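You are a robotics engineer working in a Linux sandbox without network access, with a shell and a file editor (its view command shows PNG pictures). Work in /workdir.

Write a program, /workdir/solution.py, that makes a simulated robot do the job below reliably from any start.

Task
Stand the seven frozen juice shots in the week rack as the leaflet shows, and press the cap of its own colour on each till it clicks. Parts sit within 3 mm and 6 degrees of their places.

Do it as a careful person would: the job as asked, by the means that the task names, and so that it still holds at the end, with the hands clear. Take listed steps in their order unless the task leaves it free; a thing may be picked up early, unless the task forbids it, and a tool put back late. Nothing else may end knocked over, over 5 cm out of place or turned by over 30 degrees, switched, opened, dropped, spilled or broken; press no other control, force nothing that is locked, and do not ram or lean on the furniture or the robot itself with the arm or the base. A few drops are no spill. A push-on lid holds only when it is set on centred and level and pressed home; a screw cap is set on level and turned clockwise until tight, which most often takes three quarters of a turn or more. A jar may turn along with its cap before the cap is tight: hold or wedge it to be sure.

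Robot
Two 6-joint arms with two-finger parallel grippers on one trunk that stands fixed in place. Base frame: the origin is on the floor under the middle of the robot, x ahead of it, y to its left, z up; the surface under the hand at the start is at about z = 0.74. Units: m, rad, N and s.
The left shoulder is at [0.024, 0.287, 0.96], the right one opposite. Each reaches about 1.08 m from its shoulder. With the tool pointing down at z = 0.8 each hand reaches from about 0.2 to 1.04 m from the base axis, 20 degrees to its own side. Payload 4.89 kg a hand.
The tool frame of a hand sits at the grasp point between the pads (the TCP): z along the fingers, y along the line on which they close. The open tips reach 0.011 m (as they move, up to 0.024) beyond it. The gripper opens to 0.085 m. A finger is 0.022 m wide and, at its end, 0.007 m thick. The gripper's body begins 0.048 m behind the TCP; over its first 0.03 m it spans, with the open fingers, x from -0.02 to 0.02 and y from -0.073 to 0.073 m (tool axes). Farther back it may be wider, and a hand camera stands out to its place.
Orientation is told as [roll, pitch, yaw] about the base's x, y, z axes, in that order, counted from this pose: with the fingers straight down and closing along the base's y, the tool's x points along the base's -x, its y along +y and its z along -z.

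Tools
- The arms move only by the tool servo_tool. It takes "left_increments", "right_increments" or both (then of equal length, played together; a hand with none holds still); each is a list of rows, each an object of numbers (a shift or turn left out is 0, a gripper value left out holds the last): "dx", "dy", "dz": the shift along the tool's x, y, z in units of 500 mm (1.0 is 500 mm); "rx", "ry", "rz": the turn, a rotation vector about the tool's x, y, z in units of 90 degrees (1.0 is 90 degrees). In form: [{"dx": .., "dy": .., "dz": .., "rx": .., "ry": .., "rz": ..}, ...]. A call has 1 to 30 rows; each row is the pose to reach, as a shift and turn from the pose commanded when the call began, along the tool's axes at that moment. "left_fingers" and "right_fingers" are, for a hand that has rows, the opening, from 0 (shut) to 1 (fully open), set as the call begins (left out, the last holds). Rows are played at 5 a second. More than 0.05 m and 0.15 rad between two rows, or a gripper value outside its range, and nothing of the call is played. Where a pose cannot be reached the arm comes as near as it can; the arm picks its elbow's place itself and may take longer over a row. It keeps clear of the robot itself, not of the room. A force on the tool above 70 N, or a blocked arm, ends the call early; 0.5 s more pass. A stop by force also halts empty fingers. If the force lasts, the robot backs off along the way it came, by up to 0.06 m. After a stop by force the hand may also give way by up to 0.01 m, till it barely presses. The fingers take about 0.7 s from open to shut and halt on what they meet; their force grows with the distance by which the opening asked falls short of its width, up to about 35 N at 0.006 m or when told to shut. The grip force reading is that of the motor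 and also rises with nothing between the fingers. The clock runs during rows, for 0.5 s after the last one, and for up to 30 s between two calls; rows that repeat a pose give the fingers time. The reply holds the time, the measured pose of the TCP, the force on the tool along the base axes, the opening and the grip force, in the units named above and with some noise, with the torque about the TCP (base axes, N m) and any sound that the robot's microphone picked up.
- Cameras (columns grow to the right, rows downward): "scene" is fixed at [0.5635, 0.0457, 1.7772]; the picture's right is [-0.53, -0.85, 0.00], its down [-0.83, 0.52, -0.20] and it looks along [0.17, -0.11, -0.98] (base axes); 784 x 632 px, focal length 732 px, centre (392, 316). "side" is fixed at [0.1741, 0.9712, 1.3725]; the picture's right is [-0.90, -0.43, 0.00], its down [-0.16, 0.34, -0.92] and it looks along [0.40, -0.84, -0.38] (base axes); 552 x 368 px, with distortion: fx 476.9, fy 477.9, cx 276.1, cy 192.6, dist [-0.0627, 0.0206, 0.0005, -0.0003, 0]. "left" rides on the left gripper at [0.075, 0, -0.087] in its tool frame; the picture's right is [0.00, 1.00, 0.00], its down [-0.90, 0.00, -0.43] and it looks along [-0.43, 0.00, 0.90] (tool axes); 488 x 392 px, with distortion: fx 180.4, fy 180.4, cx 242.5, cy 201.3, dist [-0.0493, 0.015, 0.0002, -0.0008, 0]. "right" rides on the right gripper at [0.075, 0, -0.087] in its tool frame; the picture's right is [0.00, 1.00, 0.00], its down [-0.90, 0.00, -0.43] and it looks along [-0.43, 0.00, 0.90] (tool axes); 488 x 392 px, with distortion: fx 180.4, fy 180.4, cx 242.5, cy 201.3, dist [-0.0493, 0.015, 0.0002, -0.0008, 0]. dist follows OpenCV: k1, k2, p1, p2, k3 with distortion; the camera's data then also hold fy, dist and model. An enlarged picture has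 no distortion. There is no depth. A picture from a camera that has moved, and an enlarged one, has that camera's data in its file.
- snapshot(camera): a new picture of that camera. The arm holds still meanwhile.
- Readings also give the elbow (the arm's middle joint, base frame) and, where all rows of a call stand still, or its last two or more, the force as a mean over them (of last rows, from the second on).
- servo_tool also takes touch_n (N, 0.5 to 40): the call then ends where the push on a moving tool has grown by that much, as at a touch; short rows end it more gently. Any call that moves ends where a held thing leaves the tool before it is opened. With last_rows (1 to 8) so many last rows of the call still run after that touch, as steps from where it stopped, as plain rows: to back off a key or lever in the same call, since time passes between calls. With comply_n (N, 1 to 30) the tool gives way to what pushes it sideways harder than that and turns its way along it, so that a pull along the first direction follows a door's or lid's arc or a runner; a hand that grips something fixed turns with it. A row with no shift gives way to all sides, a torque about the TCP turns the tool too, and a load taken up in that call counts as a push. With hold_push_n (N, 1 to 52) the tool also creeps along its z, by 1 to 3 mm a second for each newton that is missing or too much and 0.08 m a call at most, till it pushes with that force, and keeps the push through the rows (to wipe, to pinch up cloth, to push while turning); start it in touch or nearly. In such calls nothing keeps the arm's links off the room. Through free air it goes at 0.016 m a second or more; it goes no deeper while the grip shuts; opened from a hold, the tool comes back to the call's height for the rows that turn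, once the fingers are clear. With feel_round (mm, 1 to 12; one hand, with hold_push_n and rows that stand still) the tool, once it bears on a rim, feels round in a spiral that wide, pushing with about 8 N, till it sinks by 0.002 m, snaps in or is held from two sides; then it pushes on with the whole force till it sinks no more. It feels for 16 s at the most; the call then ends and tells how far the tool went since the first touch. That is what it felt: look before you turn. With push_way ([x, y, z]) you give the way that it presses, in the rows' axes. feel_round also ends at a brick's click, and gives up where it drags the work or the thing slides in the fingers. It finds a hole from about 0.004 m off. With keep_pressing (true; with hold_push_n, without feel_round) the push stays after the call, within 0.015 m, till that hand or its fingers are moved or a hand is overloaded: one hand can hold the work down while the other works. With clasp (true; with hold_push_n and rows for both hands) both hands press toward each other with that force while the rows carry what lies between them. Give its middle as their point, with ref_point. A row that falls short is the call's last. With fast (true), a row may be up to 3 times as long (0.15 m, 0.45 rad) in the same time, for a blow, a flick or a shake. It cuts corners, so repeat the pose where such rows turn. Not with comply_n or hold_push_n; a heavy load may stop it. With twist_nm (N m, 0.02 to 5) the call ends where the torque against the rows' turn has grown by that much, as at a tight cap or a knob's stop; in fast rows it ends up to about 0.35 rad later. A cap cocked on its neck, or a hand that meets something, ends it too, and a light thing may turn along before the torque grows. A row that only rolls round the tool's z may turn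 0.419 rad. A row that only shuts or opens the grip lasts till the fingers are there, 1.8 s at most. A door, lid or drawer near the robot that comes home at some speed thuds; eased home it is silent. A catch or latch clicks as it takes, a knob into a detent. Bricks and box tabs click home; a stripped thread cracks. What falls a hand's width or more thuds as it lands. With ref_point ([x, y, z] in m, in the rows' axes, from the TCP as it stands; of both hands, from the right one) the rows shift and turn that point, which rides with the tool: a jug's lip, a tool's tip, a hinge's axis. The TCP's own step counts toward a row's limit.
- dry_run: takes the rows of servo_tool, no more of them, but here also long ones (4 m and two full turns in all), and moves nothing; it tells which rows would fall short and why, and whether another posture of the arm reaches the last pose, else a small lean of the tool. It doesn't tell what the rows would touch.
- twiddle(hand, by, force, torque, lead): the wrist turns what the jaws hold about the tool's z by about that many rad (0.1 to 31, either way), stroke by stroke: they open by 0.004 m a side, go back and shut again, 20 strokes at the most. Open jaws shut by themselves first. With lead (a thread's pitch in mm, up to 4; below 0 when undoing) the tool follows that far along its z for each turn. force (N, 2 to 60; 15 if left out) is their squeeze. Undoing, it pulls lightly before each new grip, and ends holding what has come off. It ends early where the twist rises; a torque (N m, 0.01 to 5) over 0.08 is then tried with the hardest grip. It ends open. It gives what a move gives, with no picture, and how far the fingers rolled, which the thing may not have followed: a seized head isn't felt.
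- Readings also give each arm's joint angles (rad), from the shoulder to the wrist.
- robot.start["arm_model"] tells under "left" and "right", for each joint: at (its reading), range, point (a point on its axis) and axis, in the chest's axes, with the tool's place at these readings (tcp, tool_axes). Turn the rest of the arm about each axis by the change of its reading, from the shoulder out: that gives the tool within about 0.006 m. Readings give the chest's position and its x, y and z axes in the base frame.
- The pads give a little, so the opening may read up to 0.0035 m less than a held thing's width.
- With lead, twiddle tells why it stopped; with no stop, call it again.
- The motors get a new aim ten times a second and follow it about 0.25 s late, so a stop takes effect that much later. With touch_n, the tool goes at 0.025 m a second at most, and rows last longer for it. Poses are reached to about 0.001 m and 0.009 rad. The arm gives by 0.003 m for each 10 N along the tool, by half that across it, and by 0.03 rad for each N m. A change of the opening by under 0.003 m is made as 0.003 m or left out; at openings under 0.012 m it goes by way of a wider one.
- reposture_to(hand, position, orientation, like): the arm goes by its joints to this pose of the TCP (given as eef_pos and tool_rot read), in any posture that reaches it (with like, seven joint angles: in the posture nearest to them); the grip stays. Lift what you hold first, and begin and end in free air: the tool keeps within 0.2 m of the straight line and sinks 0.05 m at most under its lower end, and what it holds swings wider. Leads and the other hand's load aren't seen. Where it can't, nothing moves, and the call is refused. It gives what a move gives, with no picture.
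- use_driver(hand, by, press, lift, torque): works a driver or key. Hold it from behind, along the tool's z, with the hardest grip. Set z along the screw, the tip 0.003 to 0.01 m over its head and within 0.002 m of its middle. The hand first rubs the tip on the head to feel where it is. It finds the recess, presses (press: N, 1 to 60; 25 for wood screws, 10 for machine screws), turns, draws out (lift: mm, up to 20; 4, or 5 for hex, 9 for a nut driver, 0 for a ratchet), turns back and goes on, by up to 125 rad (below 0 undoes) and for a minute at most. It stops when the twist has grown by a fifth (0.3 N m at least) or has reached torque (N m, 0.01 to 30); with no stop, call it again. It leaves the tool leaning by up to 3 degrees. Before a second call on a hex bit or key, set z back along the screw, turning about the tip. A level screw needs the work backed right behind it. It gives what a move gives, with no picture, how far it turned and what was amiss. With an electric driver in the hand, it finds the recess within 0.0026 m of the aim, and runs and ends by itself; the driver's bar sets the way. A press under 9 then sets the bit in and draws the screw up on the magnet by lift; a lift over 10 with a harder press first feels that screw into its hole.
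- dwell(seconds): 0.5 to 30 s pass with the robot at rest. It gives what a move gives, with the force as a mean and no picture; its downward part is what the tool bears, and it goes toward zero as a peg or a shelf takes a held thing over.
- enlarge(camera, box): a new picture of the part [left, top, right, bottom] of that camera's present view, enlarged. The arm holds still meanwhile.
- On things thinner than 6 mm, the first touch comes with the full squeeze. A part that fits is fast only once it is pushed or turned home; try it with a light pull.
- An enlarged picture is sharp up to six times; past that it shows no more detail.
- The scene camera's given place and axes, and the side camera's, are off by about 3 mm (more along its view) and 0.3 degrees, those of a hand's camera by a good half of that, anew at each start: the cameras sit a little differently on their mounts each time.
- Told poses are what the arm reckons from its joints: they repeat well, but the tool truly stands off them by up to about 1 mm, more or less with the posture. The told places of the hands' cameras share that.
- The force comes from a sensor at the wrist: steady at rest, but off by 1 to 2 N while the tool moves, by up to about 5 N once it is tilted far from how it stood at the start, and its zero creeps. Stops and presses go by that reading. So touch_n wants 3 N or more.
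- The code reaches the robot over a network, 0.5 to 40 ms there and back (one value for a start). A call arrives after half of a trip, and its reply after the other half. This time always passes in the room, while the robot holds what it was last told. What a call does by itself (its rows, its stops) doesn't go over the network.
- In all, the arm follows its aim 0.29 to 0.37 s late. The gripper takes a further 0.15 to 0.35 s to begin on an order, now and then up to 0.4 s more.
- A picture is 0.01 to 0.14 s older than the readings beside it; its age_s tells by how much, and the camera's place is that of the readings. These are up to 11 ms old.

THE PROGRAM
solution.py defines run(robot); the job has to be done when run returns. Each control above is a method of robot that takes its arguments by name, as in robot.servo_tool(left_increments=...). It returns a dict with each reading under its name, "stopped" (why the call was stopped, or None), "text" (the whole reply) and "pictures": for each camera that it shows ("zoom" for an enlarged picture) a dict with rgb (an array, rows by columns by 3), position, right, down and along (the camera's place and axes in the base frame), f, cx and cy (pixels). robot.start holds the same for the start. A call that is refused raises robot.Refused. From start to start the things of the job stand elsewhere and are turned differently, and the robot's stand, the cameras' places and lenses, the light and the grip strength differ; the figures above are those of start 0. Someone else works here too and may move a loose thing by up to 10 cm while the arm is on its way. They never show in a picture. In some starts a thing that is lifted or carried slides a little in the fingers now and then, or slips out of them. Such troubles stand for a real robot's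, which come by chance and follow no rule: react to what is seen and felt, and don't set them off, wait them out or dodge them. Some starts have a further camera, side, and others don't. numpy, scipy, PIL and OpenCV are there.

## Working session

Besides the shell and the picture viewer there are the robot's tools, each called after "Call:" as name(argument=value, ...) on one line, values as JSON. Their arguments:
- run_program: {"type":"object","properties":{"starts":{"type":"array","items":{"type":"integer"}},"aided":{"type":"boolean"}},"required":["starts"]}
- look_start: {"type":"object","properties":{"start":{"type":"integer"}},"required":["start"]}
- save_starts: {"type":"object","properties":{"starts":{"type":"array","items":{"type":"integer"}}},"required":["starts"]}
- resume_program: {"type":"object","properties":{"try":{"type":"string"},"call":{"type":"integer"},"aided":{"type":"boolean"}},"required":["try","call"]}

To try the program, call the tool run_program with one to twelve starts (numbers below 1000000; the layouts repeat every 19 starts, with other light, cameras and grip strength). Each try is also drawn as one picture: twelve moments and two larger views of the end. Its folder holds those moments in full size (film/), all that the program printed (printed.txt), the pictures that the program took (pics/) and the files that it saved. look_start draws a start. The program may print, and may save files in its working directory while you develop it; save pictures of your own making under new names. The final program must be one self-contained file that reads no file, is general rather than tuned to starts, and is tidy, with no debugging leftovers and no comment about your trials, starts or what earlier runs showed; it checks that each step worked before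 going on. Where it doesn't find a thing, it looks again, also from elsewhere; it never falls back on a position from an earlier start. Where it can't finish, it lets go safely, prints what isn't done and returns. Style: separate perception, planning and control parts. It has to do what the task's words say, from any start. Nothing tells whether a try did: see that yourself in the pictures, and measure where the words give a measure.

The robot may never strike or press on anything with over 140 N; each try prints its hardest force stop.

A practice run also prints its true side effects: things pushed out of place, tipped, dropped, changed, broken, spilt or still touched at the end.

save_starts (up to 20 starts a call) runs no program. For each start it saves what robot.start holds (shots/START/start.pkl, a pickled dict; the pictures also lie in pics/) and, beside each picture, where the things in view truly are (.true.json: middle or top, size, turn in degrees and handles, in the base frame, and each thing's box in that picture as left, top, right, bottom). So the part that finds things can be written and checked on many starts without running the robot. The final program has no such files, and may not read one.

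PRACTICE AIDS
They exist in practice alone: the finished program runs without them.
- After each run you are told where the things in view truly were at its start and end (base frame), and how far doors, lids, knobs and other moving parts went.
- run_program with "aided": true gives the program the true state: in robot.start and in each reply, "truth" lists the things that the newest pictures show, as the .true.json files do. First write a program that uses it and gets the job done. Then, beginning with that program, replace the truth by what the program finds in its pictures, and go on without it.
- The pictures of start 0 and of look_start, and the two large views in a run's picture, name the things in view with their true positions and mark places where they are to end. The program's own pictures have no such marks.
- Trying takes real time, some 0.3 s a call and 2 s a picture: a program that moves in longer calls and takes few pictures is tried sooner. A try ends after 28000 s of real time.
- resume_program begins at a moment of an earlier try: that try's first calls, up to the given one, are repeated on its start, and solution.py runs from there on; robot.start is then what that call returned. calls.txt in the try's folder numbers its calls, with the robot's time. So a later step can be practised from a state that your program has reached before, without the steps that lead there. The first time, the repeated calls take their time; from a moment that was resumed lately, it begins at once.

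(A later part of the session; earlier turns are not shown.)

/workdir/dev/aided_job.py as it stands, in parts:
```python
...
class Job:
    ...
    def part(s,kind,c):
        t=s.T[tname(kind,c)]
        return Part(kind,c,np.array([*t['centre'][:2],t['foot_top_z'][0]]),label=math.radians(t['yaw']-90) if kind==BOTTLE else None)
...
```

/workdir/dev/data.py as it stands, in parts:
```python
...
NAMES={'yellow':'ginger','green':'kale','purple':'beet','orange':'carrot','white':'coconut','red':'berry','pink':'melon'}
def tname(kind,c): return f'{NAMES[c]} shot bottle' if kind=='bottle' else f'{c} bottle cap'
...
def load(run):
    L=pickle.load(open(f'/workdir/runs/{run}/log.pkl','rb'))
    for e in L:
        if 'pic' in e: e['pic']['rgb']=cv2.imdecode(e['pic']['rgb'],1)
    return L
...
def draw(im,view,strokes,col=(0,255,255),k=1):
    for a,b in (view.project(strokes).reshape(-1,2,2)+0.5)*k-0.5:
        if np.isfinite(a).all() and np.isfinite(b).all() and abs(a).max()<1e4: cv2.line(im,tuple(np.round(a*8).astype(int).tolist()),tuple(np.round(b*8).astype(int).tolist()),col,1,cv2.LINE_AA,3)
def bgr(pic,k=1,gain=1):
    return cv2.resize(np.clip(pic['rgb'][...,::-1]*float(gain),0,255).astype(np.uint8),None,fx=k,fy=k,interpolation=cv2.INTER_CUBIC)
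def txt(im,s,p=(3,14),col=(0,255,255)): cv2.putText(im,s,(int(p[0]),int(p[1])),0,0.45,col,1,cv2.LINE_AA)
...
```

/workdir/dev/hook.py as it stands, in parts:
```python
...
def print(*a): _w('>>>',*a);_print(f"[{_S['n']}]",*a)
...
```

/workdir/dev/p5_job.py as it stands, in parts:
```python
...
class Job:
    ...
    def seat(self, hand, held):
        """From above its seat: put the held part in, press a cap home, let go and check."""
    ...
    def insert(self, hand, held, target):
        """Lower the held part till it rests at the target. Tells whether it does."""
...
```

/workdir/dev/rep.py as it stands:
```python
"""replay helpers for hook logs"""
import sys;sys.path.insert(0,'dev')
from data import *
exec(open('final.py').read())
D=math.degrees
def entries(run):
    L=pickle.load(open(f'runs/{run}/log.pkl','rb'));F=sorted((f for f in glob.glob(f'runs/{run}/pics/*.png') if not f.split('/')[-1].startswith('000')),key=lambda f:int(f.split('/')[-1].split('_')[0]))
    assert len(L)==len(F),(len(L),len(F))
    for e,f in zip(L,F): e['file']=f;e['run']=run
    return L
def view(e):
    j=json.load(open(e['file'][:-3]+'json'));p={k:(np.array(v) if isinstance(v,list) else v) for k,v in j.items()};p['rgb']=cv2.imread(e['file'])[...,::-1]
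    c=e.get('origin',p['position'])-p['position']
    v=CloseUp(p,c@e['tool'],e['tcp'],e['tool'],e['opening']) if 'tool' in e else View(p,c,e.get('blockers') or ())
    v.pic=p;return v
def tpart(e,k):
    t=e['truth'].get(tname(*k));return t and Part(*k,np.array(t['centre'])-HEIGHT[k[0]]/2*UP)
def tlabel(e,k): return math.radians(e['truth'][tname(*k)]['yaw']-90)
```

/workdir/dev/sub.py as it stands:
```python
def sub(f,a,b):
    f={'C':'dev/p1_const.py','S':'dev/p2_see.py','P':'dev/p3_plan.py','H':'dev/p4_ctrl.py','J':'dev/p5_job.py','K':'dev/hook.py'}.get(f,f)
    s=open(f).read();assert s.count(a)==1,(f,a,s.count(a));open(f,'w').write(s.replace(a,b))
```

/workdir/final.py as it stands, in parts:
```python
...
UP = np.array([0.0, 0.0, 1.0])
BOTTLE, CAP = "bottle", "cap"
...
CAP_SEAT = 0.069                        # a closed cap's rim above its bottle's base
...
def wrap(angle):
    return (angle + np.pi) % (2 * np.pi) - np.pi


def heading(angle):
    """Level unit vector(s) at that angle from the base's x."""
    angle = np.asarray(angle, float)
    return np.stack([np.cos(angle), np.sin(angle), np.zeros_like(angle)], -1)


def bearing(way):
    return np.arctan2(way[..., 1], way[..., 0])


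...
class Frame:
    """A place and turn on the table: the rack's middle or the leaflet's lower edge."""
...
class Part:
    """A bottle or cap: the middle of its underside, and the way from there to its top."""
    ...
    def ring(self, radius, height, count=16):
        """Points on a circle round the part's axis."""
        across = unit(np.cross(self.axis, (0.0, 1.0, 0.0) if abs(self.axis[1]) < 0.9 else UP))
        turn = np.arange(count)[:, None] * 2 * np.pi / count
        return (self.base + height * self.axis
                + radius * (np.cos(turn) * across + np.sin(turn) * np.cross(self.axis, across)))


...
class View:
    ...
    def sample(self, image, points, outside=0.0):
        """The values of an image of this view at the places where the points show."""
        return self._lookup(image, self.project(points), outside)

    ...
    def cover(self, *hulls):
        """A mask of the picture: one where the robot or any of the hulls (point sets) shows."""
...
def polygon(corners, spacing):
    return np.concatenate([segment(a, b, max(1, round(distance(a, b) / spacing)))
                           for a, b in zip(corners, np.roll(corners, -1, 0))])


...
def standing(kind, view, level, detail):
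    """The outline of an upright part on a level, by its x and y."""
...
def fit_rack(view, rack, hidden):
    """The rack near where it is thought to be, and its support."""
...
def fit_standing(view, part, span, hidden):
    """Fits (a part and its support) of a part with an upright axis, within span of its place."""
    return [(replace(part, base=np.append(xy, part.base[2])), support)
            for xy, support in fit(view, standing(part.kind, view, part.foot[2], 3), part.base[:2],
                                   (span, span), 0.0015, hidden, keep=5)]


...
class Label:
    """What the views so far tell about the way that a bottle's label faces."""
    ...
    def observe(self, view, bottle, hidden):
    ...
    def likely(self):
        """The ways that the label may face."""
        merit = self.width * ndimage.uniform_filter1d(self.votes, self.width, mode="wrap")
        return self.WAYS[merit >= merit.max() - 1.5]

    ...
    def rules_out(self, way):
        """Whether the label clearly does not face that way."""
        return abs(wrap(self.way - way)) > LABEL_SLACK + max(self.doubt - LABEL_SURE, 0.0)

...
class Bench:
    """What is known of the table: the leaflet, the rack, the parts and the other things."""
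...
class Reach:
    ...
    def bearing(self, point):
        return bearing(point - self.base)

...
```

```bash
cd /workdir && cat dev/t56.py; echo ------; cat dev/t55.py; cat dev/sub.py; ls runs/*/log.pkl | sed 's/_start.*//' | uniq -c
```

```text
import sys;sys.path.insert(0,'dev')
from rep import *
rows=[]
for run,cs in(('020_start201',('green','purple','white','pink')),('020_start209',('green','orange'))):
  seen=set()
  for e in entries(run):
    if e.get('tag')=='confirm' and e['res'] and e['res'][0]==BOTTLE and e['res'][1] in cs and Part(*e['res']).sunk and e['res'][1] not in seen:
        b=Part(*e['res']);seen.add(b.colour);v=view(e);tl=tlabel(e,b.key)
        W=tl+np.radians(np.arange(-180,180,0.75));Z=np.linspace(0.06,0.018,84)
        P=b.base+0.0178*heading(W)[None]+Z[:,None,None]*UP
        im=np.clip(v.sample(v.rgb,P)*1.5,0,255).astype(np.uint8)[...,::-1].copy()
        im=cv2.resize(im,None,fx=1.25,fy=1.6)
        L=Label(b.colour);L.observe(v,b,v.cover());g=np.full((107,im.shape[1],3),255,np.uint8)
        for i,w in enumerate(W): cv2.circle(g,(int(i*1.25),int(53-45*L.votes[int(round(D(w)))%360])),1,(0,0,0))
        cv2.line(g,(0,53),(900,53),(200,200,200))
        for s in(-1,1): x=int(300+s*L.width/2/0.6);cv2.line(g,(x,0),(x,107),(0,0,255))
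        txt(im,f"{run} {e['n']} {D(wrap(L.way-tl)):.0f} {D(L.doubt):.0f}");x=np.vstack([im,g])
        rows.append(np.hstack([cv2.resize(bgr(v.pic),(300,x.shape[0])),x]))
cv2.imwrite('v/lab3.png',np.vstack([np.hstack(rows[i:i+2]) for i in range(0,len(rows),2)]))
------
import sys;sys.path.insert(0,'dev')
from rep import *
R=pickle.load(open('dev/cands.pkl','rb'))
def choose(r,nms=None,top=True,margin=0.0):
    least=LEAST_SUPPORT[r['key'][0]]+0.05*(r['span']>KNOWN_SPAN)
    F=sorted(((Part(*p),s,c) for p,s,c in r['F'] if s>least),key=lambda f:-f[1])
    if not top: F=[f for f in F if not(f[0].kind==BOTTLE and not f[0].lying and f[0].foot[2]>RACK_TOP-0.002)]
    for i,(p,s,c) in enumerate(F):
        if not c: continue
        way=unit(p.middle-r['eye'])
        if nms and any(np.linalg.norm(np.cross(q.middle-r['eye'],way))<nms*RADIUS[p.kind]/0.015 and sq>s+margin for q,sq,_ in F[:i]): continue
        return p,s
    return None,0
def grade(r,p):
    t=r['t']
    if t is None: return 'none' if p is None else 'false?'
    c=np.array(t['centre']);near=np.abs(c-r['place'])[:2].max()<r['span']
    if p is None: return 'miss' if near else 'none'
    lying=45<t['tilt']<135
    return 'ok' if distance(p.middle,c)<0.007 and p.lying==lying else 'WRONG'
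base=None
for kw in({},dict(top=False),dict(top=False,nms=0.012),dict(top=False,nms=0.02),dict(top=False,nms=0.02,margin=0.08),dict(top=False,nms=0.03,margin=0.1)):
    G=[grade(r,choose(r,**kw)[0]) for r in R];print(kw,Counter(G))
    for r,g,i in zip(R,G,range(9999)):
        if (base is None and g in('WRONG','miss','false?')) or (base and base[i]!=g):
            p,s=choose(r,**kw);t=r['t']
            print('    ',r['run'],r['n'],r['key'],r['span'],base and base[i],g,round(s,2),p and (np.round(1000*(p.middle-t['centre'])),p.lying),t and (t['tilt'],t['centre'][2]))
    base=base or G
def sub(f,a,b):
    f={'C':'dev/p1_const.py','S':'dev/p2_see.py','P':'dev/p3_plan.py','H':'dev/p4_ctrl.py','J':'dev/p5_job.py','K':'dev/hook.py'}.get(f,f)
    s=open(f).read();assert s.count(a)==1,(f,a,s.count(a));open(f,'w').write(s.replace(a,b))
      4 runs/007
      2 runs/010
     12 runs/011
      6 runs/013
      6 runs/014
     12 runs/015
      8 runs/016
      3 runs/018
      4 runs/019
      4 runs/020
      4 runs/021
```

```bash
cd /workdir && cat dev/rep.py; cat dev/build.sh; cat dev/h_chaos3.py | head -60
```

```text
"""replay helpers for hook logs"""
import sys;sys.path.insert(0,'dev')
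from data import *
exec(open('final.py').read())
D=math.degrees
def entries(run):
    L=pickle.load(open(f'runs/{run}/log.pkl','rb'));F=sorted((f for f in glob.glob(f'runs/{run}/pics/*.png') if not f.split('/')[-1].startswith('000')),key=lambda f:int(f.split('/')[-1].split('_')[0]))
    assert len(L)==len(F),(len(L),len(F))
    for e,f in zip(L,F): e['file']=f;e['run']=run
    return L
def view(e):
    j=json.load(open(e['file'][:-3]+'json'));p={k:(np.array(v) if isinstance(v,list) else v) for k,v in j.items()};p['rgb']=cv2.imread(e['file'])[...,::-1]
    c=e.get('origin',p['position'])-p['position']
    v=CloseUp(p,c@e['tool'],e['tcp'],e['tool'],e['opening']) if 'tool' in e else View(p,c,e.get('blockers') or ())
    v.pic=p;return v
def tpart(e,k):
    t=e['truth'].get(tname(*k));return t and Part(*k,np.array(t['centre'])-HEIGHT[k[0]]/2*UP)
def tlabel(e,k): return math.radians(e['truth'][tname(*k)]['yaw']-90)
#!/bin/bash
# usage: build.sh [hook files]
cd /workdir && cat dev/p1_const.py dev/p2_see.py dev/p3_plan.py dev/p4_ctrl.py dev/p5_job.py > final.py && cat final.py "$@" > solution.py && python3 -c "import ast;ast.parse(open('solution.py').read())" && wc -l solution.py
_lu=Job.line_up;_done=set()
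def _line(s,hand,held):
    r=_lu(s,hand,held)
    if held.kind==BOTTLE and held.key not in _done:
        _done.add(held.key);hand.move([replace(hand.pose,yaw=hand.pose.yaw+0.21*(-1)**len(_done))]);_w('CHAOS turn')
    return r
Job.line_up=_line
```

```bash
cd /workdir && cat > dev/t60.py <<'E'
import sys;sys.path.insert(0,'dev')
from rep import *
import os
out=[]
for d in sorted(glob.glob('runs/01[1-9]*/log.pkl')+glob.glob('runs/02*/log.pkl')):
    run=d.split('/')[1]
    try: L=entries(run)
    except Exception as x: print(run,'skip',x);continue
    sv=None
    for e in L:
        if e.get('tag')=='survey': sv=e
        if e.get('tag')=='held' and e['part'][0]==CAP and sv and 'rack' in sv and 'tool' in e:
            held=Part(*e['part']);T=e['truth']
            if tname(BOTTLE,held.colour) not in T: continue
            v=view(e);B=Bench(None,Frame(*sv['rack']),list(NAMES));B.placed=sv['placed'];B.loose={k:Part(*p) for k,p in sv['loose'].items() if k!=held.key}
            hidden=B.hidden(v,held,held);seat=B.seat((BOTTLE,held.colour))
            tb=tpart(e,seat.key);th=tpart(e,held.key)
            bias=(held.base-th.base)[:2]
            fits=fit_standing(v,seat,0.012,hidden)
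            h2=B.hidden(v,held,held,seat)
            rack,rs=fit_rack(v,B.rack,h2)
            s2=B.seat(seat.key,rack)
            f2=fit_standing(v,s2,0.003,hidden)
            out.append(dict(run=run,n=e['n'],file=e['file'],c=held.colour,bias=bias,tb=tb.base,old=e['res'],prior=seat.base,fits=[(p.base,s) for p,s in fits],rs=rs,hole=s2.base,f2=[(p.base,s) for p,s in f2]))
pickle.dump(out,open('dev/capseat.pkl','wb'));print(len(out))
E
time python3 dev/t60.py
```

```text
363
real	1m10.942s
user	1m8.330s
sys	0m3.874s
```

```bash
cd /workdir && cat > dev/t61.py <<'E'
import pickle,numpy as np
R=pickle.load(open('dev/capseat.pkl','rb'));n=np.linalg.norm
mm=lambda v:np.round(1000*v,1)
def st(name,f):
    E=np.array([n(f(r)[:2]-r['tb'][:2]-r['bias']) for r in R])*1000;print(name,np.percentile(E,(50,90,97,99,100)).round(1));return E
a=st('old',lambda r:r['fits'][0][0]);b=st('hole',lambda r:r['hole']);c=st('f2',lambda r:r['f2'][0][0]);p=st('prior',lambda r:r['prior'])
print('rack support',np.percentile([r['rs'] for r in R],(0,1,5,25,50)).round(2))
for r,x,y,z,q in zip(R,a,b,c,p):
    if max(x,z)>2.2 or r['rs']<0.7: print(r['run'],r['n'],r['c'],f'old {x:.1f} hole {y:.1f} f2 {z:.1f} prior {q:.1f} rs {r["rs"]:.2f}',[(round(1000*n(p[:2]-r['tb'][:2]-r['bias']),1),round(float(s),2)) for p,s in r['fits'][:3]],r['file'][-12:])
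E
python3 dev/t61.py
```

```text
old [0.7 1.3 1.7 1.9 7.1]
hole [1.5 4.5 5.1 5.8 7. ]
f2 [0.7 1.4 3.3 7.6 8.3]
prior [1.2 2.3 3.3 6.3 7.3]
rack support [0.56 0.61 0.64 0.68 0.81]
011_start1 335 red old 0.2 hole 2.8 f2 0.2 prior 0.9 rs 0.68 [(np.float64(0.2), 0.79), (np.float64(11.1), 0.65), (np.float64(7.2), 0.65)] 374_zoom.png
011_start1 355 pink old 0.6 hole 3.8 f2 0.5 prior 0.4 rs 0.65 [(np.float64(0.6), 0.72), (np.float64(7.1), 0.62), (np.float64(11.5), 0.57)] 395_zoom.png
011_start10 288 white old 1.2 hole 4.8 f2 0.9 prior 1.5 rs 0.64 [(np.float64(1.2), 0.68), (np.float64(7.7), 0.62), (np.float64(3.1), 0.53)] 327_zoom.png
011_start10 332 pink old 0.8 hole 3.9 f2 0.7 prior 0.6 rs 0.66 [(np.float64(0.8), 0.71), (np.float64(6.9), 0.61), (np.float64(11.6), 0.56)] 373_zoom.png
011_start11 308 white old 6.9 hole 4.9 f2 6.9 prior 1.6 rs 0.67 [(np.float64(6.9), 0.59), (np.float64(2.3), 0.59), (np.float64(8.4), 0.52)] 347_zoom.png
011_start11 316 white old 0.9 hole 4.6 f2 2.8 prior 2.7 rs 0.67 [(np.float64(0.9), 0.65), (np.float64(2.9), 0.59), (np.float64(8.1), 0.58)] 356_zoom.png
011_start11 339 red old 0.2 hole 4.0 f2 0.2 prior 1.0 rs 0.66 [(np.float64(0.2), 0.76), (np.float64(10.9), 0.64), (np.float64(7.3), 0.63)] 380_zoom.png
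011_start11 360 pink old 1.3 hole 0.2 f2 1.3 prior 0.6 rs 0.70 [(np.float64(1.3), 0.68), (np.float64(11.5), 0.56), (np.float64(8.6), 0.56)] 402_zoom.png
011_start12 288 white old 7.0 hole 3.5 f2 7.1 prior 0.9 rs 0.65 [(np.float64(7.0), 0.6), (np.float64(2.4), 0.58), (np.float64(11.2), 0.49)] 324_zoom.png
011_start12 294 white old 0.6 hole 4.8 f2 8.0 prior 0.8 rs 0.65 [(np.float64(0.6), 0.65), (np.float64(7.9), 0.61), (np.float64(2.8), 0.57)] 331_zoom.png
011_start12 314 red old 0.7 hole 4.8 f2 0.6 prior 1.1 rs 0.67 [(np.float64(0.7), 0.8), (np.float64(6.7), 0.66), (np.float64(11.5), 0.64)] 352_zoom.png
011_start2 290 white old 0.5 hole 4.1 f2 0.4 prior 0.9 rs 0.65 [(np.float64(0.5), 0.71), (np.float64(7.3), 0.61), (np.float64(7.3), 0.55)] 329_zoom.png
011_start2 313 red old 0.3 hole 3.7 f2 0.4 prior 0.4 rs 0.68 [(np.float64(0.3), 0.82), (np.float64(7.3), 0.65), (np.float64(10.9), 0.64)] 353_zoom.png
011_start2 337 pink old 0.6 hole 4.4 f2 0.7 prior 0.7 rs 0.65 [(np.float64(0.6), 0.75), (np.float64(6.9), 0.62), (np.float64(8.6), 0.55)] 378_zoom.png
011_start3 298 white old 1.0 hole 5.7 f2 1.0 prior 2.7 rs 0.61 [(np.float64(1.0), 0.65), (np.float64(7.7), 0.59), (np.float64(7.7), 0.51)] 336_zoom.png
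011_start3 344 pink old 0.7 hole 4.7 f2 0.6 prior 1.0 rs 0.63 [(np.float64(0.7), 0.67), (np.float64(7.8), 0.6), (np.float64(10.5), 0.56)] 384_zoom.png
011_start6 334 white old 1.0 hole 2.3 f2 0.8 prior 2.4 rs 0.63 [(np.float64(1.0), 0.67), (np.float64(5.7), 0.61), (np.float64(4.2), 0.54)] 373_zoom.png
011_start6 358 red old 1.0 hole 4.7 f2 7.4 prior 0.9 rs 0.68 [(np.float64(1.0), 0.73), (np.float64(7.4), 0.67), (np.float64(11.4), 0.66)] 398_zoom.png
011_start6 381 pink old 0.3 hole 4.1 f2 0.4 prior 1.2 rs 0.66 [(np.float64(0.3), 0.69), (np.float64(6.7), 0.61), (np.float64(11.5), 0.54)] 422_zoom.png
011_start7 292 red old 0.2 hole 3.7 f2 0.3 prior 5.7 rs 0.68 [(np.float64(0.2), 0.82), (np.float64(7.4), 0.65), (np.float64(8.1), 0.64)] 329_zoom.png
011_start8 348 red old 0.5 hole 3.6 f2 0.5 prior 1.4 rs 0.69 [(np.float64(0.5), 0.79), (np.float64(7.5), 0.64), (np.float64(10.5), 0.64)] 389_zoom.png
011_start9 440 white old 0.3 hole 5.0 f2 0.5 prior 2.0 rs 0.63 [(np.float64(0.3), 0.69), (np.float64(7.5), 0.61), (np.float64(11.3), 0.52)] 482_zoom.png
011_start9 466 red old 0.2 hole 3.8 f2 0.1 prior 1.0 rs 0.66 [(np.float64(0.2), 0.77), (np.float64(7.4), 0.64), (np.float64(11.6), 0.63)] 508_zoom.png
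011_start9 491 pink old 0.4 hole 3.6 f2 0.5 prior 1.2 rs 0.65 [(np.float64(0.4), 0.69), (np.float64(7.6), 0.6), (np.float64(10.8), 0.55)] 533_zoom.png
014_start13 408 white old 0.8 hole 3.3 f2 0.8 prior 0.7 rs 0.64 [(np.float64(0.8), 0.69), (np.float64(0.8), 0.69), (np.float64(6.5), 0.62)] 450_zoom.png
014_start13 429 red old 0.7 hole 3.2 f2 0.6 prior 1.4 rs 0.65 [(np.float64(0.7), 0.78), (np.float64(11.6), 0.66), (np.float64(6.6), 0.66)] 471_zoom.png
014_start13 465 pink old 0.7 hole 4.6 f2 0.7 prior 0.8 rs 0.66 [(np.float64(0.7), 0.71), (np.float64(6.8), 0.62), (np.float64(11.6), 0.57)] 507_zoom.png
014_start14 324 white old 0.4 hole 2.9 f2 0.3 prior 2.0 rs 0.68 [(np.float64(0.4), 0.69), (np.float64(7.6), 0.63), (np.float64(10.4), 0.52)] 362_zoom.png
014_start14 370 pink old 0.7 hole 4.0 f2 0.5 prior 0.7 rs 0.65 [(np.float64(0.7), 0.7), (np.float64(7.2), 0.6), (np.float64(10.6), 0.56)] 409_zoom.png
014_start16 414 white old 0.4 hole 3.2 f2 0.7 prior 2.0 rs 0.63 [(np.float64(0.4), 0.67), (np.float64(7.3), 0.59), (np.float64(8.4), 0.53)] 453_zoom.png
014_start16 685 pink old 0.6 hole 0.2 f2 0.4 prior 2.2 rs 0.70 [(np.float64(0.6), 0.71), (np.float64(7.2), 0.59), (np.float64(10.8), 0.56)] 724_zoom.png
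014_start18 429 white old 1.8 hole 2.3 f2 1.7 prior 2.5 rs 0.69 [(np.float64(1.8), 0.69), (np.float64(8.3), 0.61), (np.float64(9.8), 0.5)] 472_zoom.png
014_start18 448 red old 0.6 hole 4.5 f2 0.5 prior 1.9 rs 0.65 [(np.float64(0.6), 0.8), (np.float64(7.8), 0.64), (np.float64(10.5), 0.63)] 491_zoom.png
014_start18 468 pink old 0.4 hole 3.9 f2 0.4 prior 0.3 rs 0.65 [(np.float64(0.4), 0.7), (np.float64(7.5), 0.58), (np.float64(10.6), 0.54)] 511_zoom.png
014_start5 423 pink old 0.2 hole 3.7 f2 0.3 prior 0.8 rs 0.66 [(np.float64(0.2), 0.7), (np.float64(6.9), 0.61), (np.float64(10.6), 0.56)] 467_zoom.png
014_start9 482 white old 0.1 hole 3.4 f2 0.3 prior 0.7 rs 0.63 [(np.float64(0.1), 0.68), (np.float64(1.4), 0.64), (np.float64(6.9), 0.57)] 526_zoom.png
014_start9 560 red old 0.8 hole 4.1 f2 0.7 prior 1.4 rs 0.66 [(np.float64(0.8), 0.77), (np.float64(8.2), 0.65), (np.float64(10.5), 0.64)] 604_zoom.png
014_start9 586 pink old 0.9 hole 4.1 f2 0.9 prior 1.4 rs 0.65 [(np.float64(0.9), 0.7), (np.float64(6.9), 0.6), (np.float64(11.7), 0.56)] 630_zoom.png
015_start100 377 pink old 0.6 hole 5.1 f2 0.3 prior 1.0 rs 0.63 [(np.float64(0.6), 0.67), (np.float64(7.6), 0.58), (np.float64(10.9), 0.55)] 417_zoom.png
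015_start101 390 white old 7.1 hole 5.0 f2 0.3 prior 2.0 rs 0.61 [(np.float64(7.1), 0.61), (np.float64(1.8), 0.6), (np.float64(8.2), 0.52)] 433_zoom.png
015_start101 399 white old 0.3 hole 6.0 f2 1.5 prior 1.4 rs 0.62 [(np.float64(0.3), 0.67), (np.float64(7.7), 0.58), (np.float64(15.4), 0.45)] 443_zoom.png
015_start101 424 red old 1.0 hole 4.6 f2 1.0 prior 0.8 rs 0.65 [(np.float64(1.0), 0.75), (np.float64(11.0), 0.65), (np.float64(7.7), 0.63)] 468_zoom.png
015_start101 446 pink old 0.3 hole 3.6 f2 0.5 prior 0.9 rs 0.63 [(np.float64(0.3), 0.65), (np.float64(7.0), 0.58), (np.float64(11.3), 0.52)] 490_zoom.png
015_start102 292 white old 0.4 hole 4.8 f2 0.2 prior 6.8 rs 0.64 [(np.float64(0.4), 0.7), (np.float64(7.6), 0.61), (np.float64(7.6), 0.54)] 329_zoom.png
015_start102 313 red old 1.3 hole 4.4 f2 1.3 prior 6.5 rs 0.68 [(np.float64(1.3), 0.83), (np.float64(8.1), 0.67), (np.float64(7.3), 0.61)] 351_zoom.png
015_start102 334 pink old 1.2 hole 3.2 f2 1.3 prior 5.3 rs 0.64 [(np.float64(1.2), 0.72), (np.float64(6.7), 0.6), (np.float64(8.9), 0.54)] 373_zoom.png
015_start103 287 white old 1.0 hole 4.4 f2 1.0 prior 1.3 rs 0.63 [(np.float64(1.0), 0.67), (np.float64(7.3), 0.61), (np.float64(10.6), 0.51)] 326_zoom.png
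015_start103 313 red old 0.4 hole 4.2 f2 0.5 prior 0.6 rs 0.67 [(np.float64(0.4), 0.79), (np.float64(11.0), 0.65), (np.float64(7.1), 0.64)] 354_zoom.png
015_start103 338 pink old 0.9 hole 4.3 f2 0.9 prior 0.7 rs 0.65 [(np.float64(0.9), 0.69), (np.float64(6.5), 0.61), (np.float64(11.7), 0.56)] 380_zoom.png
015_start104 307 white old 0.8 hole 6.0 f2 0.9 prior 3.7 rs 0.64 [(np.float64(0.8), 0.7), (np.float64(7.8), 0.59), (np.float64(3.2), 0.52)] 345_zoom.png
015_start104 331 red old 0.2 hole 3.4 f2 0.2 prior 1.3 rs 0.67 [(np.float64(0.2), 0.78), (np.float64(10.7), 0.64), (np.float64(7.2), 0.64)] 370_zoom.png
015_start104 356 pink old 0.4 hole 0.7 f2 0.4 prior 2.4 rs 0.70 [(np.float64(0.4), 0.69), (np.float64(7.7), 0.6), (np.float64(10.7), 0.52)] 396_zoom.png
015_start105 271 white old 0.8 hole 5.1 f2 0.7 prior 1.2 rs 0.68 [(np.float64(0.8), 0.7), (np.float64(1.2), 0.68), (np.float64(7.1), 0.64)] 309_zoom.png
015_start105 321 pink old 0.9 hole 4.5 f2 0.7 prior 0.6 rs 0.67 [(np.float64(0.9), 0.73), (np.float64(6.8), 0.63), (np.float64(10.7), 0.55)] 361_zoom.png
015_start106 299 white old 1.6 hole 3.9 f2 6.7 prior 2.2 rs 0.65 [(np.float64(1.6), 0.62), (np.float64(6.7), 0.59), (np.float64(2.2), 0.57)] 336_zoom.png
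015_start106 333 red old 0.5 hole 2.9 f2 0.5 prior 0.2 rs 0.65 [(np.float64(0.5), 0.75), (np.float64(7.0), 0.63), (np.float64(11.6), 0.62)] 371_zoom.png
015_start107 277 white old 0.5 hole 5.5 f2 7.9 prior 2.0 rs 0.66 [(np.float64(0.5), 0.65), (np.float64(7.9), 0.59), (np.float64(7.9), 0.5)] 314_zoom.png
015_start107 301 red old 0.9 hole 4.4 f2 0.9 prior 1.8 rs 0.66 [(np.float64(0.9), 0.78), (np.float64(9.9), 0.64), (np.float64(9.9), 0.64)] 339_zoom.png
015_start108 274 white old 0.9 hole 5.7 f2 0.9 prior 1.9 rs 0.65 [(np.float64(0.9), 0.7), (np.float64(8.1), 0.6), (np.float64(10.5), 0.53)] 310_zoom.png
015_start108 293 red old 0.5 hole 4.9 f2 0.5 prior 1.6 rs 0.69 [(np.float64(0.5), 0.79), (np.float64(10.9), 0.68), (np.float64(7.8), 0.66)] 330_zoom.png
015_start109 291 white old 1.3 hole 1.1 f2 0.9 prior 0.5 rs 0.69 [(np.float64(1.3), 0.71), (np.float64(7.0), 0.62), (np.float64(11.1), 0.55)] 326_zoom.png
015_start109 347 pink old 0.3 hole 4.3 f2 0.3 prior 0.5 rs 0.66 [(np.float64(0.3), 0.71), (np.float64(7.0), 0.63), (np.float64(10.8), 0.55)] 384_zoom.png
015_start110 127 yellow old 0.5 hole 5.2 f2 0.4 prior 1.4 rs 0.60 [(np.float64(0.5), 0.73), (np.float64(7.5), 0.63), (np.float64(11.2), 0.58)] 154_zoom.png
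015_start111 306 red old 0.2 hole 4.9 f2 7.0 prior 2.3 rs 0.68 [(np.float64(0.2), 0.81), (np.float64(7.0), 0.67), (np.float64(10.3), 0.63)] 344_zoom.png
016_start20 466 pink old 1.4 hole 2.8 f2 1.4 prior 1.3 rs 0.65 [(np.float64(1.4), 0.71), (np.float64(5.9), 0.6), (np.float64(12.2), 0.56)] 506_zoom.png
016_start21 357 white old 0.2 hole 3.7 f2 0.9 prior 0.7 rs 0.64 [(np.float64(0.2), 0.67), (np.float64(7.2), 0.58), (np.float64(8.5), 0.54)] 395_zoom.png
016_start21 397 red old 0.4 hole 4.9 f2 0.4 prior 0.7 rs 0.69 [(np.float64(0.4), 0.79), (np.float64(8.0), 0.65), (np.float64(11.2), 0.61)] 436_zoom.png
016_start21 419 pink old 0.7 hole 3.5 f2 0.7 prior 0.4 rs 0.66 [(np.float64(0.7), 0.7), (np.float64(6.7), 0.59), (np.float64(11.6), 0.54)] 458_zoom.png
016_start22 378 white old 0.9 hole 5.4 f2 0.9 prior 2.1 rs 0.63 [(np.float64(0.9), 0.66), (np.float64(7.5), 0.62), (np.float64(10.6), 0.51)] 419_zoom.png
016_start22 440 pink old 0.2 hole 3.7 f2 0.3 prior 0.3 rs 0.65 [(np.float64(0.2), 0.68), (np.float64(7.0), 0.59), (np.float64(11.2), 0.54)] 482_zoom.png
016_start23 549 red old 1.1 hole 4.7 f2 1.0 prior 1.5 rs 0.64 [(np.float64(1.1), 0.76), (np.float64(7.8), 0.63), (np.float64(10.5), 0.6)] 594_zoom.png
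016_start23 609 white old 0.4 hole 3.7 f2 2.7 prior 1.3 rs 0.65 [(np.float64(0.4), 0.61), (np.float64(2.3), 0.59), (np.float64(7.0), 0.58)] 654_zoom.png
016_start35 525 white old 1.9 hole 2.5 f2 2.0 prior 1.4 rs 0.56 [(np.float64(1.9), 0.68), (np.float64(5.8), 0.62), (np.float64(9.6), 0.53)] 569_zoom.png
016_start36 403 white old 0.6 hole 1.3 f2 0.4 prior 6.7 rs 0.67 [(np.float64(0.6), 0.63), (np.float64(6.7), 0.61), (np.float64(3.9), 0.5)] 446_zoom.png
016_start36 447 red old 0.4 hole 3.3 f2 0.5 prior 6.2 rs 0.69 [(np.float64(0.4), 0.74), (np.float64(6.9), 0.65), (np.float64(11.0), 0.57)] 490_zoom.png
016_start36 470 pink old 1.2 hole 3.5 f2 1.1 prior 7.3 rs 0.64 [(np.float64(1.2), 0.66), (np.float64(6.4), 0.59), (np.float64(11.5), 0.53)] 513_zoom.png
016_start56 331 white old 1.7 hole 1.7 f2 1.6 prior 0.4 rs 0.68 [(np.float64(1.7), 0.68), (np.float64(5.3), 0.61), (np.float64(9.2), 0.54)] 369_zoom.png
016_start56 355 red old 0.2 hole 3.6 f2 0.2 prior 1.7 rs 0.67 [(np.float64(0.2), 0.8), (np.float64(10.7), 0.66), (np.float64(7.3), 0.64)] 393_zoom.png
018_start201 297 white old 0.5 hole 3.9 f2 2.5 prior 1.1 rs 0.65 [(np.float64(0.5), 0.62), (np.float64(2.5), 0.58), (np.float64(7.0), 0.57)] 334_zoom.png
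018_start201 318 red old 0.9 hole 5.0 f2 0.8 prior 1.9 rs 0.67 [(np.float64(0.9), 0.78), (np.float64(8.3), 0.65), (np.float64(10.2), 0.63)] 356_zoom.png
018_start211 289 white old 0.3 hole 4.8 f2 0.3 prior 1.7 rs 0.65 [(np.float64(0.3), 0.7), (np.float64(7.8), 0.61), (np.float64(8.1), 0.57)] 326_zoom.png
018_start211 310 red old 0.5 hole 3.8 f2 0.5 prior 0.4 rs 0.68 [(np.float64(0.5), 0.8), (np.float64(11.4), 0.69), (np.float64(6.9), 0.68)] 348_zoom.png
018_start211 333 pink old 0.7 hole 2.8 f2 0.6 prior 0.5 rs 0.65 [(np.float64(0.7), 0.73), (np.float64(6.7), 0.62), (np.float64(11.4), 0.6)] 372_zoom.png
019_start201 367 white old 1.6 hole 3.3 f2 1.7 prior 1.3 rs 0.66 [(np.float64(1.6), 0.58), (np.float64(6.4), 0.57), (np.float64(11.2), 0.47)] 408_zoom.png
019_start201 387 red old 0.4 hole 4.9 f2 0.4 prior 0.9 rs 0.67 [(np.float64(0.4), 0.79), (np.float64(11.2), 0.66), (np.float64(11.0), 0.65)] 429_zoom.png
019_start204 462 red old 0.6 hole 3.4 f2 0.4 prior 0.6 rs 0.68 [(np.float64(0.6), 0.79), (np.float64(11.5), 0.67), (np.float64(6.7), 0.66)] 504_zoom.png
019_start204 482 pink old 0.4 hole 5.2 f2 0.4 prior 1.7 rs 0.67 [(np.float64(0.4), 0.73), (np.float64(7.3), 0.63), (np.float64(10.7), 0.58)] 524_zoom.png
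019_start205 220 yellow old 0.5 hole 7.0 f2 7.9 prior 2.6 rs 0.60 [(np.float64(0.5), 0.73), (np.float64(7.9), 0.62), (np.float64(10.2), 0.59)] 256_zoom.png
019_start209 437 red old 0.4 hole 4.5 f2 0.4 prior 0.4 rs 0.70 [(np.float64(0.4), 0.8), (np.float64(7.3), 0.67), (np.float64(10.0), 0.64)] 480_zoom.png
019_start209 459 pink old 0.6 hole 4.6 f2 0.6 prior 1.2 rs 0.66 [(np.float64(0.6), 0.72), (np.float64(7.0), 0.62), (np.float64(10.8), 0.55)] 502_zoom.png
020_start201 375 white old 1.4 hole 2.8 f2 2.1 prior 0.9 rs 0.66 [(np.float64(1.4), 0.62), (np.float64(2.2), 0.57), (np.float64(6.5), 0.56)] 416_zoom.png
020_start201 400 red old 0.8 hole 5.8 f2 8.3 prior 2.5 rs 0.68 [(np.float64(0.8), 0.79), (np.float64(8.2), 0.63), (np.float64(10.2), 0.62)] 442_zoom.png
020_start204 413 white old 0.7 hole 1.2 f2 0.8 prior 1.4 rs 0.69 [(np.float64(0.7), 0.72), (np.float64(7.3), 0.62), (np.float64(8.9), 0.54)] 453_zoom.png
020_start204 435 red old 0.4 hole 4.3 f2 0.5 prior 1.2 rs 0.68 [(np.float64(0.4), 0.78), (np.float64(7.3), 0.66), (np.float64(10.6), 0.66)] 475_zoom.png
020_start204 454 pink old 0.5 hole 4.3 f2 0.3 prior 1.1 rs 0.67 [(np.float64(0.5), 0.73), (np.float64(7.5), 0.63), (np.float64(10.6), 0.56)] 495_zoom.png
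020_start205 221 yellow old 0.6 hole 5.9 f2 7.1 prior 1.9 rs 0.65 [(np.float64(0.6), 0.73), (np.float64(7.0), 0.62), (np.float64(10.6), 0.57)] 257_zoom.png
020_start209 402 white old 1.1 hole 3.6 f2 1.0 prior 0.8 rs 0.65 [(np.float64(1.1), 0.68), (np.float64(6.3), 0.63), (np.float64(8.2), 0.54)] 444_zoom.png
020_start209 422 red old 0.9 hole 3.9 f2 0.9 prior 1.2 rs 0.69 [(np.float64(0.9), 0.81), (np.float64(6.5), 0.68), (np.float64(11.1), 0.64)] 464_zoom.png
020_start209 446 pink old 0.4 hole 4.5 f2 0.4 prior 0.7 rs 0.67 [(np.float64(0.4), 0.71), (np.float64(6.9), 0.61), (np.float64(10.9), 0.57)] 488_zoom.png
021_start201 488 white old 0.9 hole 4.4 f2 0.9 prior 1.1 rs 0.66 [(np.float64(0.9), 0.59), (np.float64(6.4), 0.57), (np.float64(3.3), 0.51)] 532_zoom.png
021_start201 511 red old 0.6 hole 5.0 f2 0.8 prior 1.1 rs 0.67 [(np.float64(0.6), 0.77), (np.float64(8.0), 0.63), (np.float64(10.4), 0.63)] 555_zoom.png
021_start204 459 red old 0.9 hole 3.0 f2 0.9 prior 1.4 rs 0.67 [(np.float64(0.9), 0.79), (np.float64(10.7), 0.66), (np.float64(7.7), 0.65)] 500_zoom.png
021_start204 480 pink old 0.7 hole 5.0 f2 6.9 prior 2.3 rs 0.67 [(np.float64(0.7), 0.73), (np.float64(7.0), 0.64), (np.float64(11.1), 0.59)] 521_zoom.png
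021_start209 589 red old 0.5 hole 3.6 f2 0.6 prior 0.3 rs 0.69 [(np.float64(0.5), 0.79), (np.float64(10.4), 0.66), (np.float64(7.6), 0.66)] 631_zoom.png
021_start209 614 pink old 1.2 hole 3.8 f2 1.3 prior 1.1 rs 0.66 [(np.float64(1.2), 0.71), (np.float64(6.5), 0.62), (np.float64(11.7), 0.59)] 656_zoom.png
```

```bash
cd /workdir && cp final.py dev/final_022.py && python3 - <<'E'
import sys;sys.path.insert(0,'dev')
from sub import sub
sub('S','''    """What the views so far tell about the way that a bottle's label faces."""
    WAYS''','''    """What the views so far tell about the way that a bottle's label faces."""
    WAYS''')
sub('S','''    def observe(self, view, bottle, hidden):
        out = heading(self.WAYS)
        rows = (0.0365, 0.0415) if self.only_print else (0.035, 0.043)
        band, below, above = (
            bottle.base + 0.0178 * out[:, None] + np.linspace(*heights, 9)[:, None] * UP
''','''    def observe(self, view, part, hidden):
        """Add what a view shows of the label; the part is its bottle or the cap on that."""
        base, out = part.base - CAP_SEAT * (part.kind == CAP) * UP, heading(self.WAYS)
        rows = (0.0365, 0.0415) if self.only_print else (0.035, 0.043)
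        band, below, above = (
            base + 0.0178 * out[:, None] + np.linspace(*heights, 9)[:, None] * UP
''')
sub('S','''    def turn(self, angle):
        """The bottle is handled and turned. As it may slide, what was known is a mere hint."""
        off = np.abs(wrap(np.subtract.outer(self.WAYS, self.likely() + angle)))
        self.votes = 0.065 * np.sign(math.radians(self.width / 2) - off).mean(1)
''','''    def expect(self, *ways):
        """Forget the views so far, and keep a mere hint that the label faces one of these ways."""
        off = np.abs(wrap(np.subtract.outer(self.WAYS, ways)))
        self.votes = 0.065 * np.sign(math.radians(self.width / 2) - off).mean(1)

    def turn(self, angle):
        """The bottle is turned by about that angle: it may slide in the fingers."""
        self.expect(*self.likely() + angle)
''')
E
cat dev/p1_const.py dev/p2_see.py dev/p3_plan.py dev/p4_ctrl.py dev/p5_job.py > final.py
cat > dev/t62.py <<'E'
import sys;sys.path.insert(0,'dev')
from rep import *
out=[]
for d in sorted(glob.glob('runs/01[1-9]*/log.pkl')+glob.glob('runs/02*/log.pkl')):
    run=d.split('/')[1]
    try: L=entries(run)
    except Exception as x: continue
    sv=None
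    for e in L:
        if e.get('tag')=='survey': sv=e
        if e.get('tag')=='confirm' and e['res'] and e['res'][0]==CAP and abs(e['res'][2][2]-0.817)<0.001 and sv and 'rack' in sv and 'tool' in e:
            cap=Part(*e['res']);T=e['truth'];bk=(BOTTLE,cap.colour)
            if tname(*bk) not in T: continue
            v=view(e);B=Bench(None,Frame(*sv['rack']),list(NAMES));B.placed=sv['placed'];B.loose={k:Part(*p) for k,p in sv['loose'].items() if k!=cap.key}
            hidden=B.hidden(v,cap);l=Label(cap.colour);l.expect(B.front);l.observe(v,cap,hidden)
            tl=tlabel(e,bk)
            out.append(dict(run=run,n=e['n'],file=e['file'],c=cap.colour,err=D(wrap(l.way-tl)),doubt=D(l.doubt),true=D(wrap(tl-B.front)),out=l.rules_out(B.front),side=D(wrap(bearing(v.origin-cap.base)-B.front)),perr=1000*(cap.base-tpart(e,cap.key).base)))
pickle.dump(out,open('dev/caplab.pkl','wb'));print(len(out))
for c in NAMES:
    R=[r for r in out if r['c']==c];S=[r for r in R if r['doubt']<=3.2]
    print(c,len(R),'sure',len(S),'err sure',np.percentile([abs(r['err']) for r in S],(50,90,100)).round(1),'doubt',np.percentile([r['doubt'] for r in R],(50,90,100)).round(1),'false alarm',sum(r['out'] and abs(r['true'])<3 for r in R),sum(r['out'] and abs(r['true'])<3 for r in S),'missed',sum(not r['out'] and abs(r['true'])>6 for r in S),'of',sum(abs(r['true'])>6 for r in R))
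print('side',np.percentile([r['side'] for r in out],(0,5,50,95,100)).round())
E
python3 dev/t62.py
```

```text
358
yellow 53 sure 37 err sure [1.5 2.5 3.5] doubt [ 2. 11. 11.] false alarm 0 0 missed 0 of 2
green 51 sure 41 err sure [1.  1.5 2.5] doubt [ 1.5 11.  11. ] false alarm 0 0 missed 0 of 4
purple 51 sure 40 err sure [0.5 1.5 2. ] doubt [ 2. 11. 11.] false alarm 0 0 missed 0 of 5
orange 52 sure 36 err sure [0.5 1.7 2. ] doubt [ 2.5 10.6 11. ] false alarm 0 0 missed 0 of 4
white 52 sure 45 err sure [2.5 3.8 4. ] doubt [ 1.5 10.5 11. ] false alarm 1 1 missed 0 of 5
red 49 sure 34 err sure [1.  1.8 2.5] doubt [ 2. 11. 11.] false alarm 0 0 missed 0 of 2
pink 50 sure 41 err sure [1.  2.  2.5] doubt [ 2. 11. 11.] false alarm 0 0 missed 0 of 4
side [-174. -158.   18.   42.  134.]
```

```bash
cd /workdir && cat > dev/t63.py <<'E'
import sys;sys.path.insert(0,'dev')
from rep import *
R=pickle.load(open('dev/caplab.pkl','rb'))
for c in NAMES:
    S=[r for r in R if r['c']==c and r['doubt']<=3.2]
    print(c,[(k,len(x),np.round(np.mean(x),1),np.round(np.std(x),1)) for k,x in (('side<-15',[r['err'] for r in S if r['side']<-15]),('mid',[r['err'] for r in S if abs(r['side'])<=15]),('side>15',[r['err'] for r in S if r['side']>15])) if x])
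print('perr',np.round(np.mean([r['perr'] for r in R],0),2),np.round(np.std([r['perr'] for r in R],0),2))
out=[]
for d in sorted(glob.glob('runs/01[1-9]*/log.pkl')+glob.glob('runs/02*/log.pkl')):
    run=d.split('/')[1]
    try: L=entries(run)
    except Exception as x: continue
    for e in L:
        if e.get('tag') in('confirm','recognise') and e['res'] and e['res'][:2]==(BOTTLE,'white') and e['res'][3][2]>0.9 and 'tool' in e and tname(BOTTLE,'white') in e['truth']:
            b=Part(*e['res']);v=view(e);l=Label('white');tl=tlabel(e,b.key);l.expect(tl);l.observe(v,b,v.cover())
            if l.doubt<0.056: out.append((D(wrap(bearing(v.origin-b.base)-tl)),D(wrap(l.way-tl)),b.sunk))
out=np.array(out,float)
for lo in range(-105,105,15):
    m=(out[:,0]>=lo)&(out[:,0]<lo+15)
    if m.any(): print(lo,m.sum(),out[m,1].mean().round(1),out[m,1].std().round(1),'sunk',out[m&(out[:,2]>0),1].mean().round(1) if (m&(out[:,2]>0)).any() else '')
E
python3 dev/t63.py 2>&1 | sed 's/np.float64//g'
```

```text
yellow [('side<-15', 7, (-1.4), (0.8)), ('mid', 3, (0.8), (2.0)), ('side>15', 27, (1.7), (0.8))]
green [('side<-15', 9, (-0.6), (0.7)), ('mid', 5, (-0.3), (1.6)), ('side>15', 27, (0.7), (0.6))]
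purple [('side<-15', 3, (-0.5), (0.0)), ('mid', 9, (1.2), (0.6)), ('side>15', 28, (0.4), (0.6))]
orange [('mid', 6, (1.3), (0.7)), ('side>15', 30, (0.6), (0.7))]
white [('side<-15', 13, (-0.5), (0.5)), ('side>15', 32, (-2.7), (0.8))]
red [('side<-15', 10, (-0.5), (0.8)), ('mid', 5, (1.2), (0.8)), ('side>15', 19, (1.0), (0.7))]
pink [('side<-15', 2, (0.8), (0.8)), ('mid', 9, (-0.7), (0.5)), ('side>15', 30, (-1.1), (0.6))]
perr [-0.31 -0.19  0.  ] [3.4  3.54 0.  ]
-90 1 -2.5 0.0 sunk 
-75 9 -1.3 0.6 sunk 
-60 11 -0.7 0.6 sunk -0.2
-45 10 -0.5 0.5 sunk 0.2
-30 35 -0.9 0.8 sunk -0.5
-15 50 -0.8 0.8 sunk -0.4
0 72 -0.5 3.0 sunk -1.4
15 22 -0.3 1.0 sunk -0.2
30 5 -1.0 1.0 sunk -1.2
45 21 0.2 0.8 sunk 0.0
60 2 3.7 3.3 sunk 3.7
```

```bash
cd /workdir && cat > dev/t64.py <<'E'
import sys;sys.path.insert(0,'dev')
from rep import *
R=pickle.load(open('dev/caplab.pkl','rb'))
S=[r for r in R if r['c']=='white' and r['doubt']<=3.2 and r['side']>15]
print([(round(r['side']),round(r['err'],1)) for r in S])
rows=[]
for r in S[::8]:
    e=[e for e in entries(r['run']) if e['n']==r['n']][0];cap=Part(*e['res']);v=view(e);tl=tlabel(e,(BOTTLE,'white'));base=cap.base-CAP_SEAT*UP
    W=tl+np.radians(np.arange(-90,90,0.375));Z=np.linspace(0.06,0.018,84)
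    P=base+0.0178*heading(W)[None]+Z[:,None,None]*UP
    im=np.clip(v.sample(v.rgb,P)*1.2,0,255).astype(np.uint8)[...,::-1].copy();im=cv2.resize(im,None,fx=1.25,fy=1.6)
    L=Label('white');L.observe(v,cap,v.cover());g=np.full((107,im.shape[1],3),255,np.uint8)
    for i,w in enumerate(W): cv2.circle(g,(int(i*1.25),int(53-45*L.votes[int(round(D(w)))%360])),1,(0,0,0))
    cv2.line(g,(0,53),(900,53),(200,200,200))
    for s in(-1,1): x=int(300+s*L.width/2/0.3);cv2.line(g,(x,0),(x,107),(0,0,255));cv2.line(im,(x,0),(x,30),(0,0,255))
    txt(im,f"{r['run']} {e['n']} {r['err']:.1f} side {r['side']:.0f}");x=np.vstack([im,g])
    p=bgr(v.pic);draw(p,v,standing(CAP,v,cap.base[2],3)(cap.base[:2]));draw(p,v,polygon(Part(BOTTLE,'',base).ring(0.0175,0.0545,32),1.),(0,0,255))
    rows.append(np.hstack([cv2.resize(p,(300,x.shape[0])),x]))
cv2.imwrite('/tmp/a.png',np.vstack(rows))
E
python3 dev/t64.py 2>&1 | sed 's/np.float64//g'
```

```text
[(20, -2.0), (18, -3.5), (17, -4.0), (25, -3.0), (26, -2.5), (18, -2.5), (19, -2.5), (40, -2.5), (28, -3.0), (33, -2.5), (18, -2.0), (23, -1.0), (20, -3.0), (17, -4.0), (27, -2.5), (28, -3.0), (17, -4.0), (17, -2.0), (19, -3.0), (42, -4.0), (29, -3.0), (27, -3.0), (17, -1.5), (17, -2.5), (28, -3.0), (35, -4.0), (34, -2.5), (20, -2.5), (36, -0.5), (41, -2.0), (27, -2.5), (41, -1.5)]
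```

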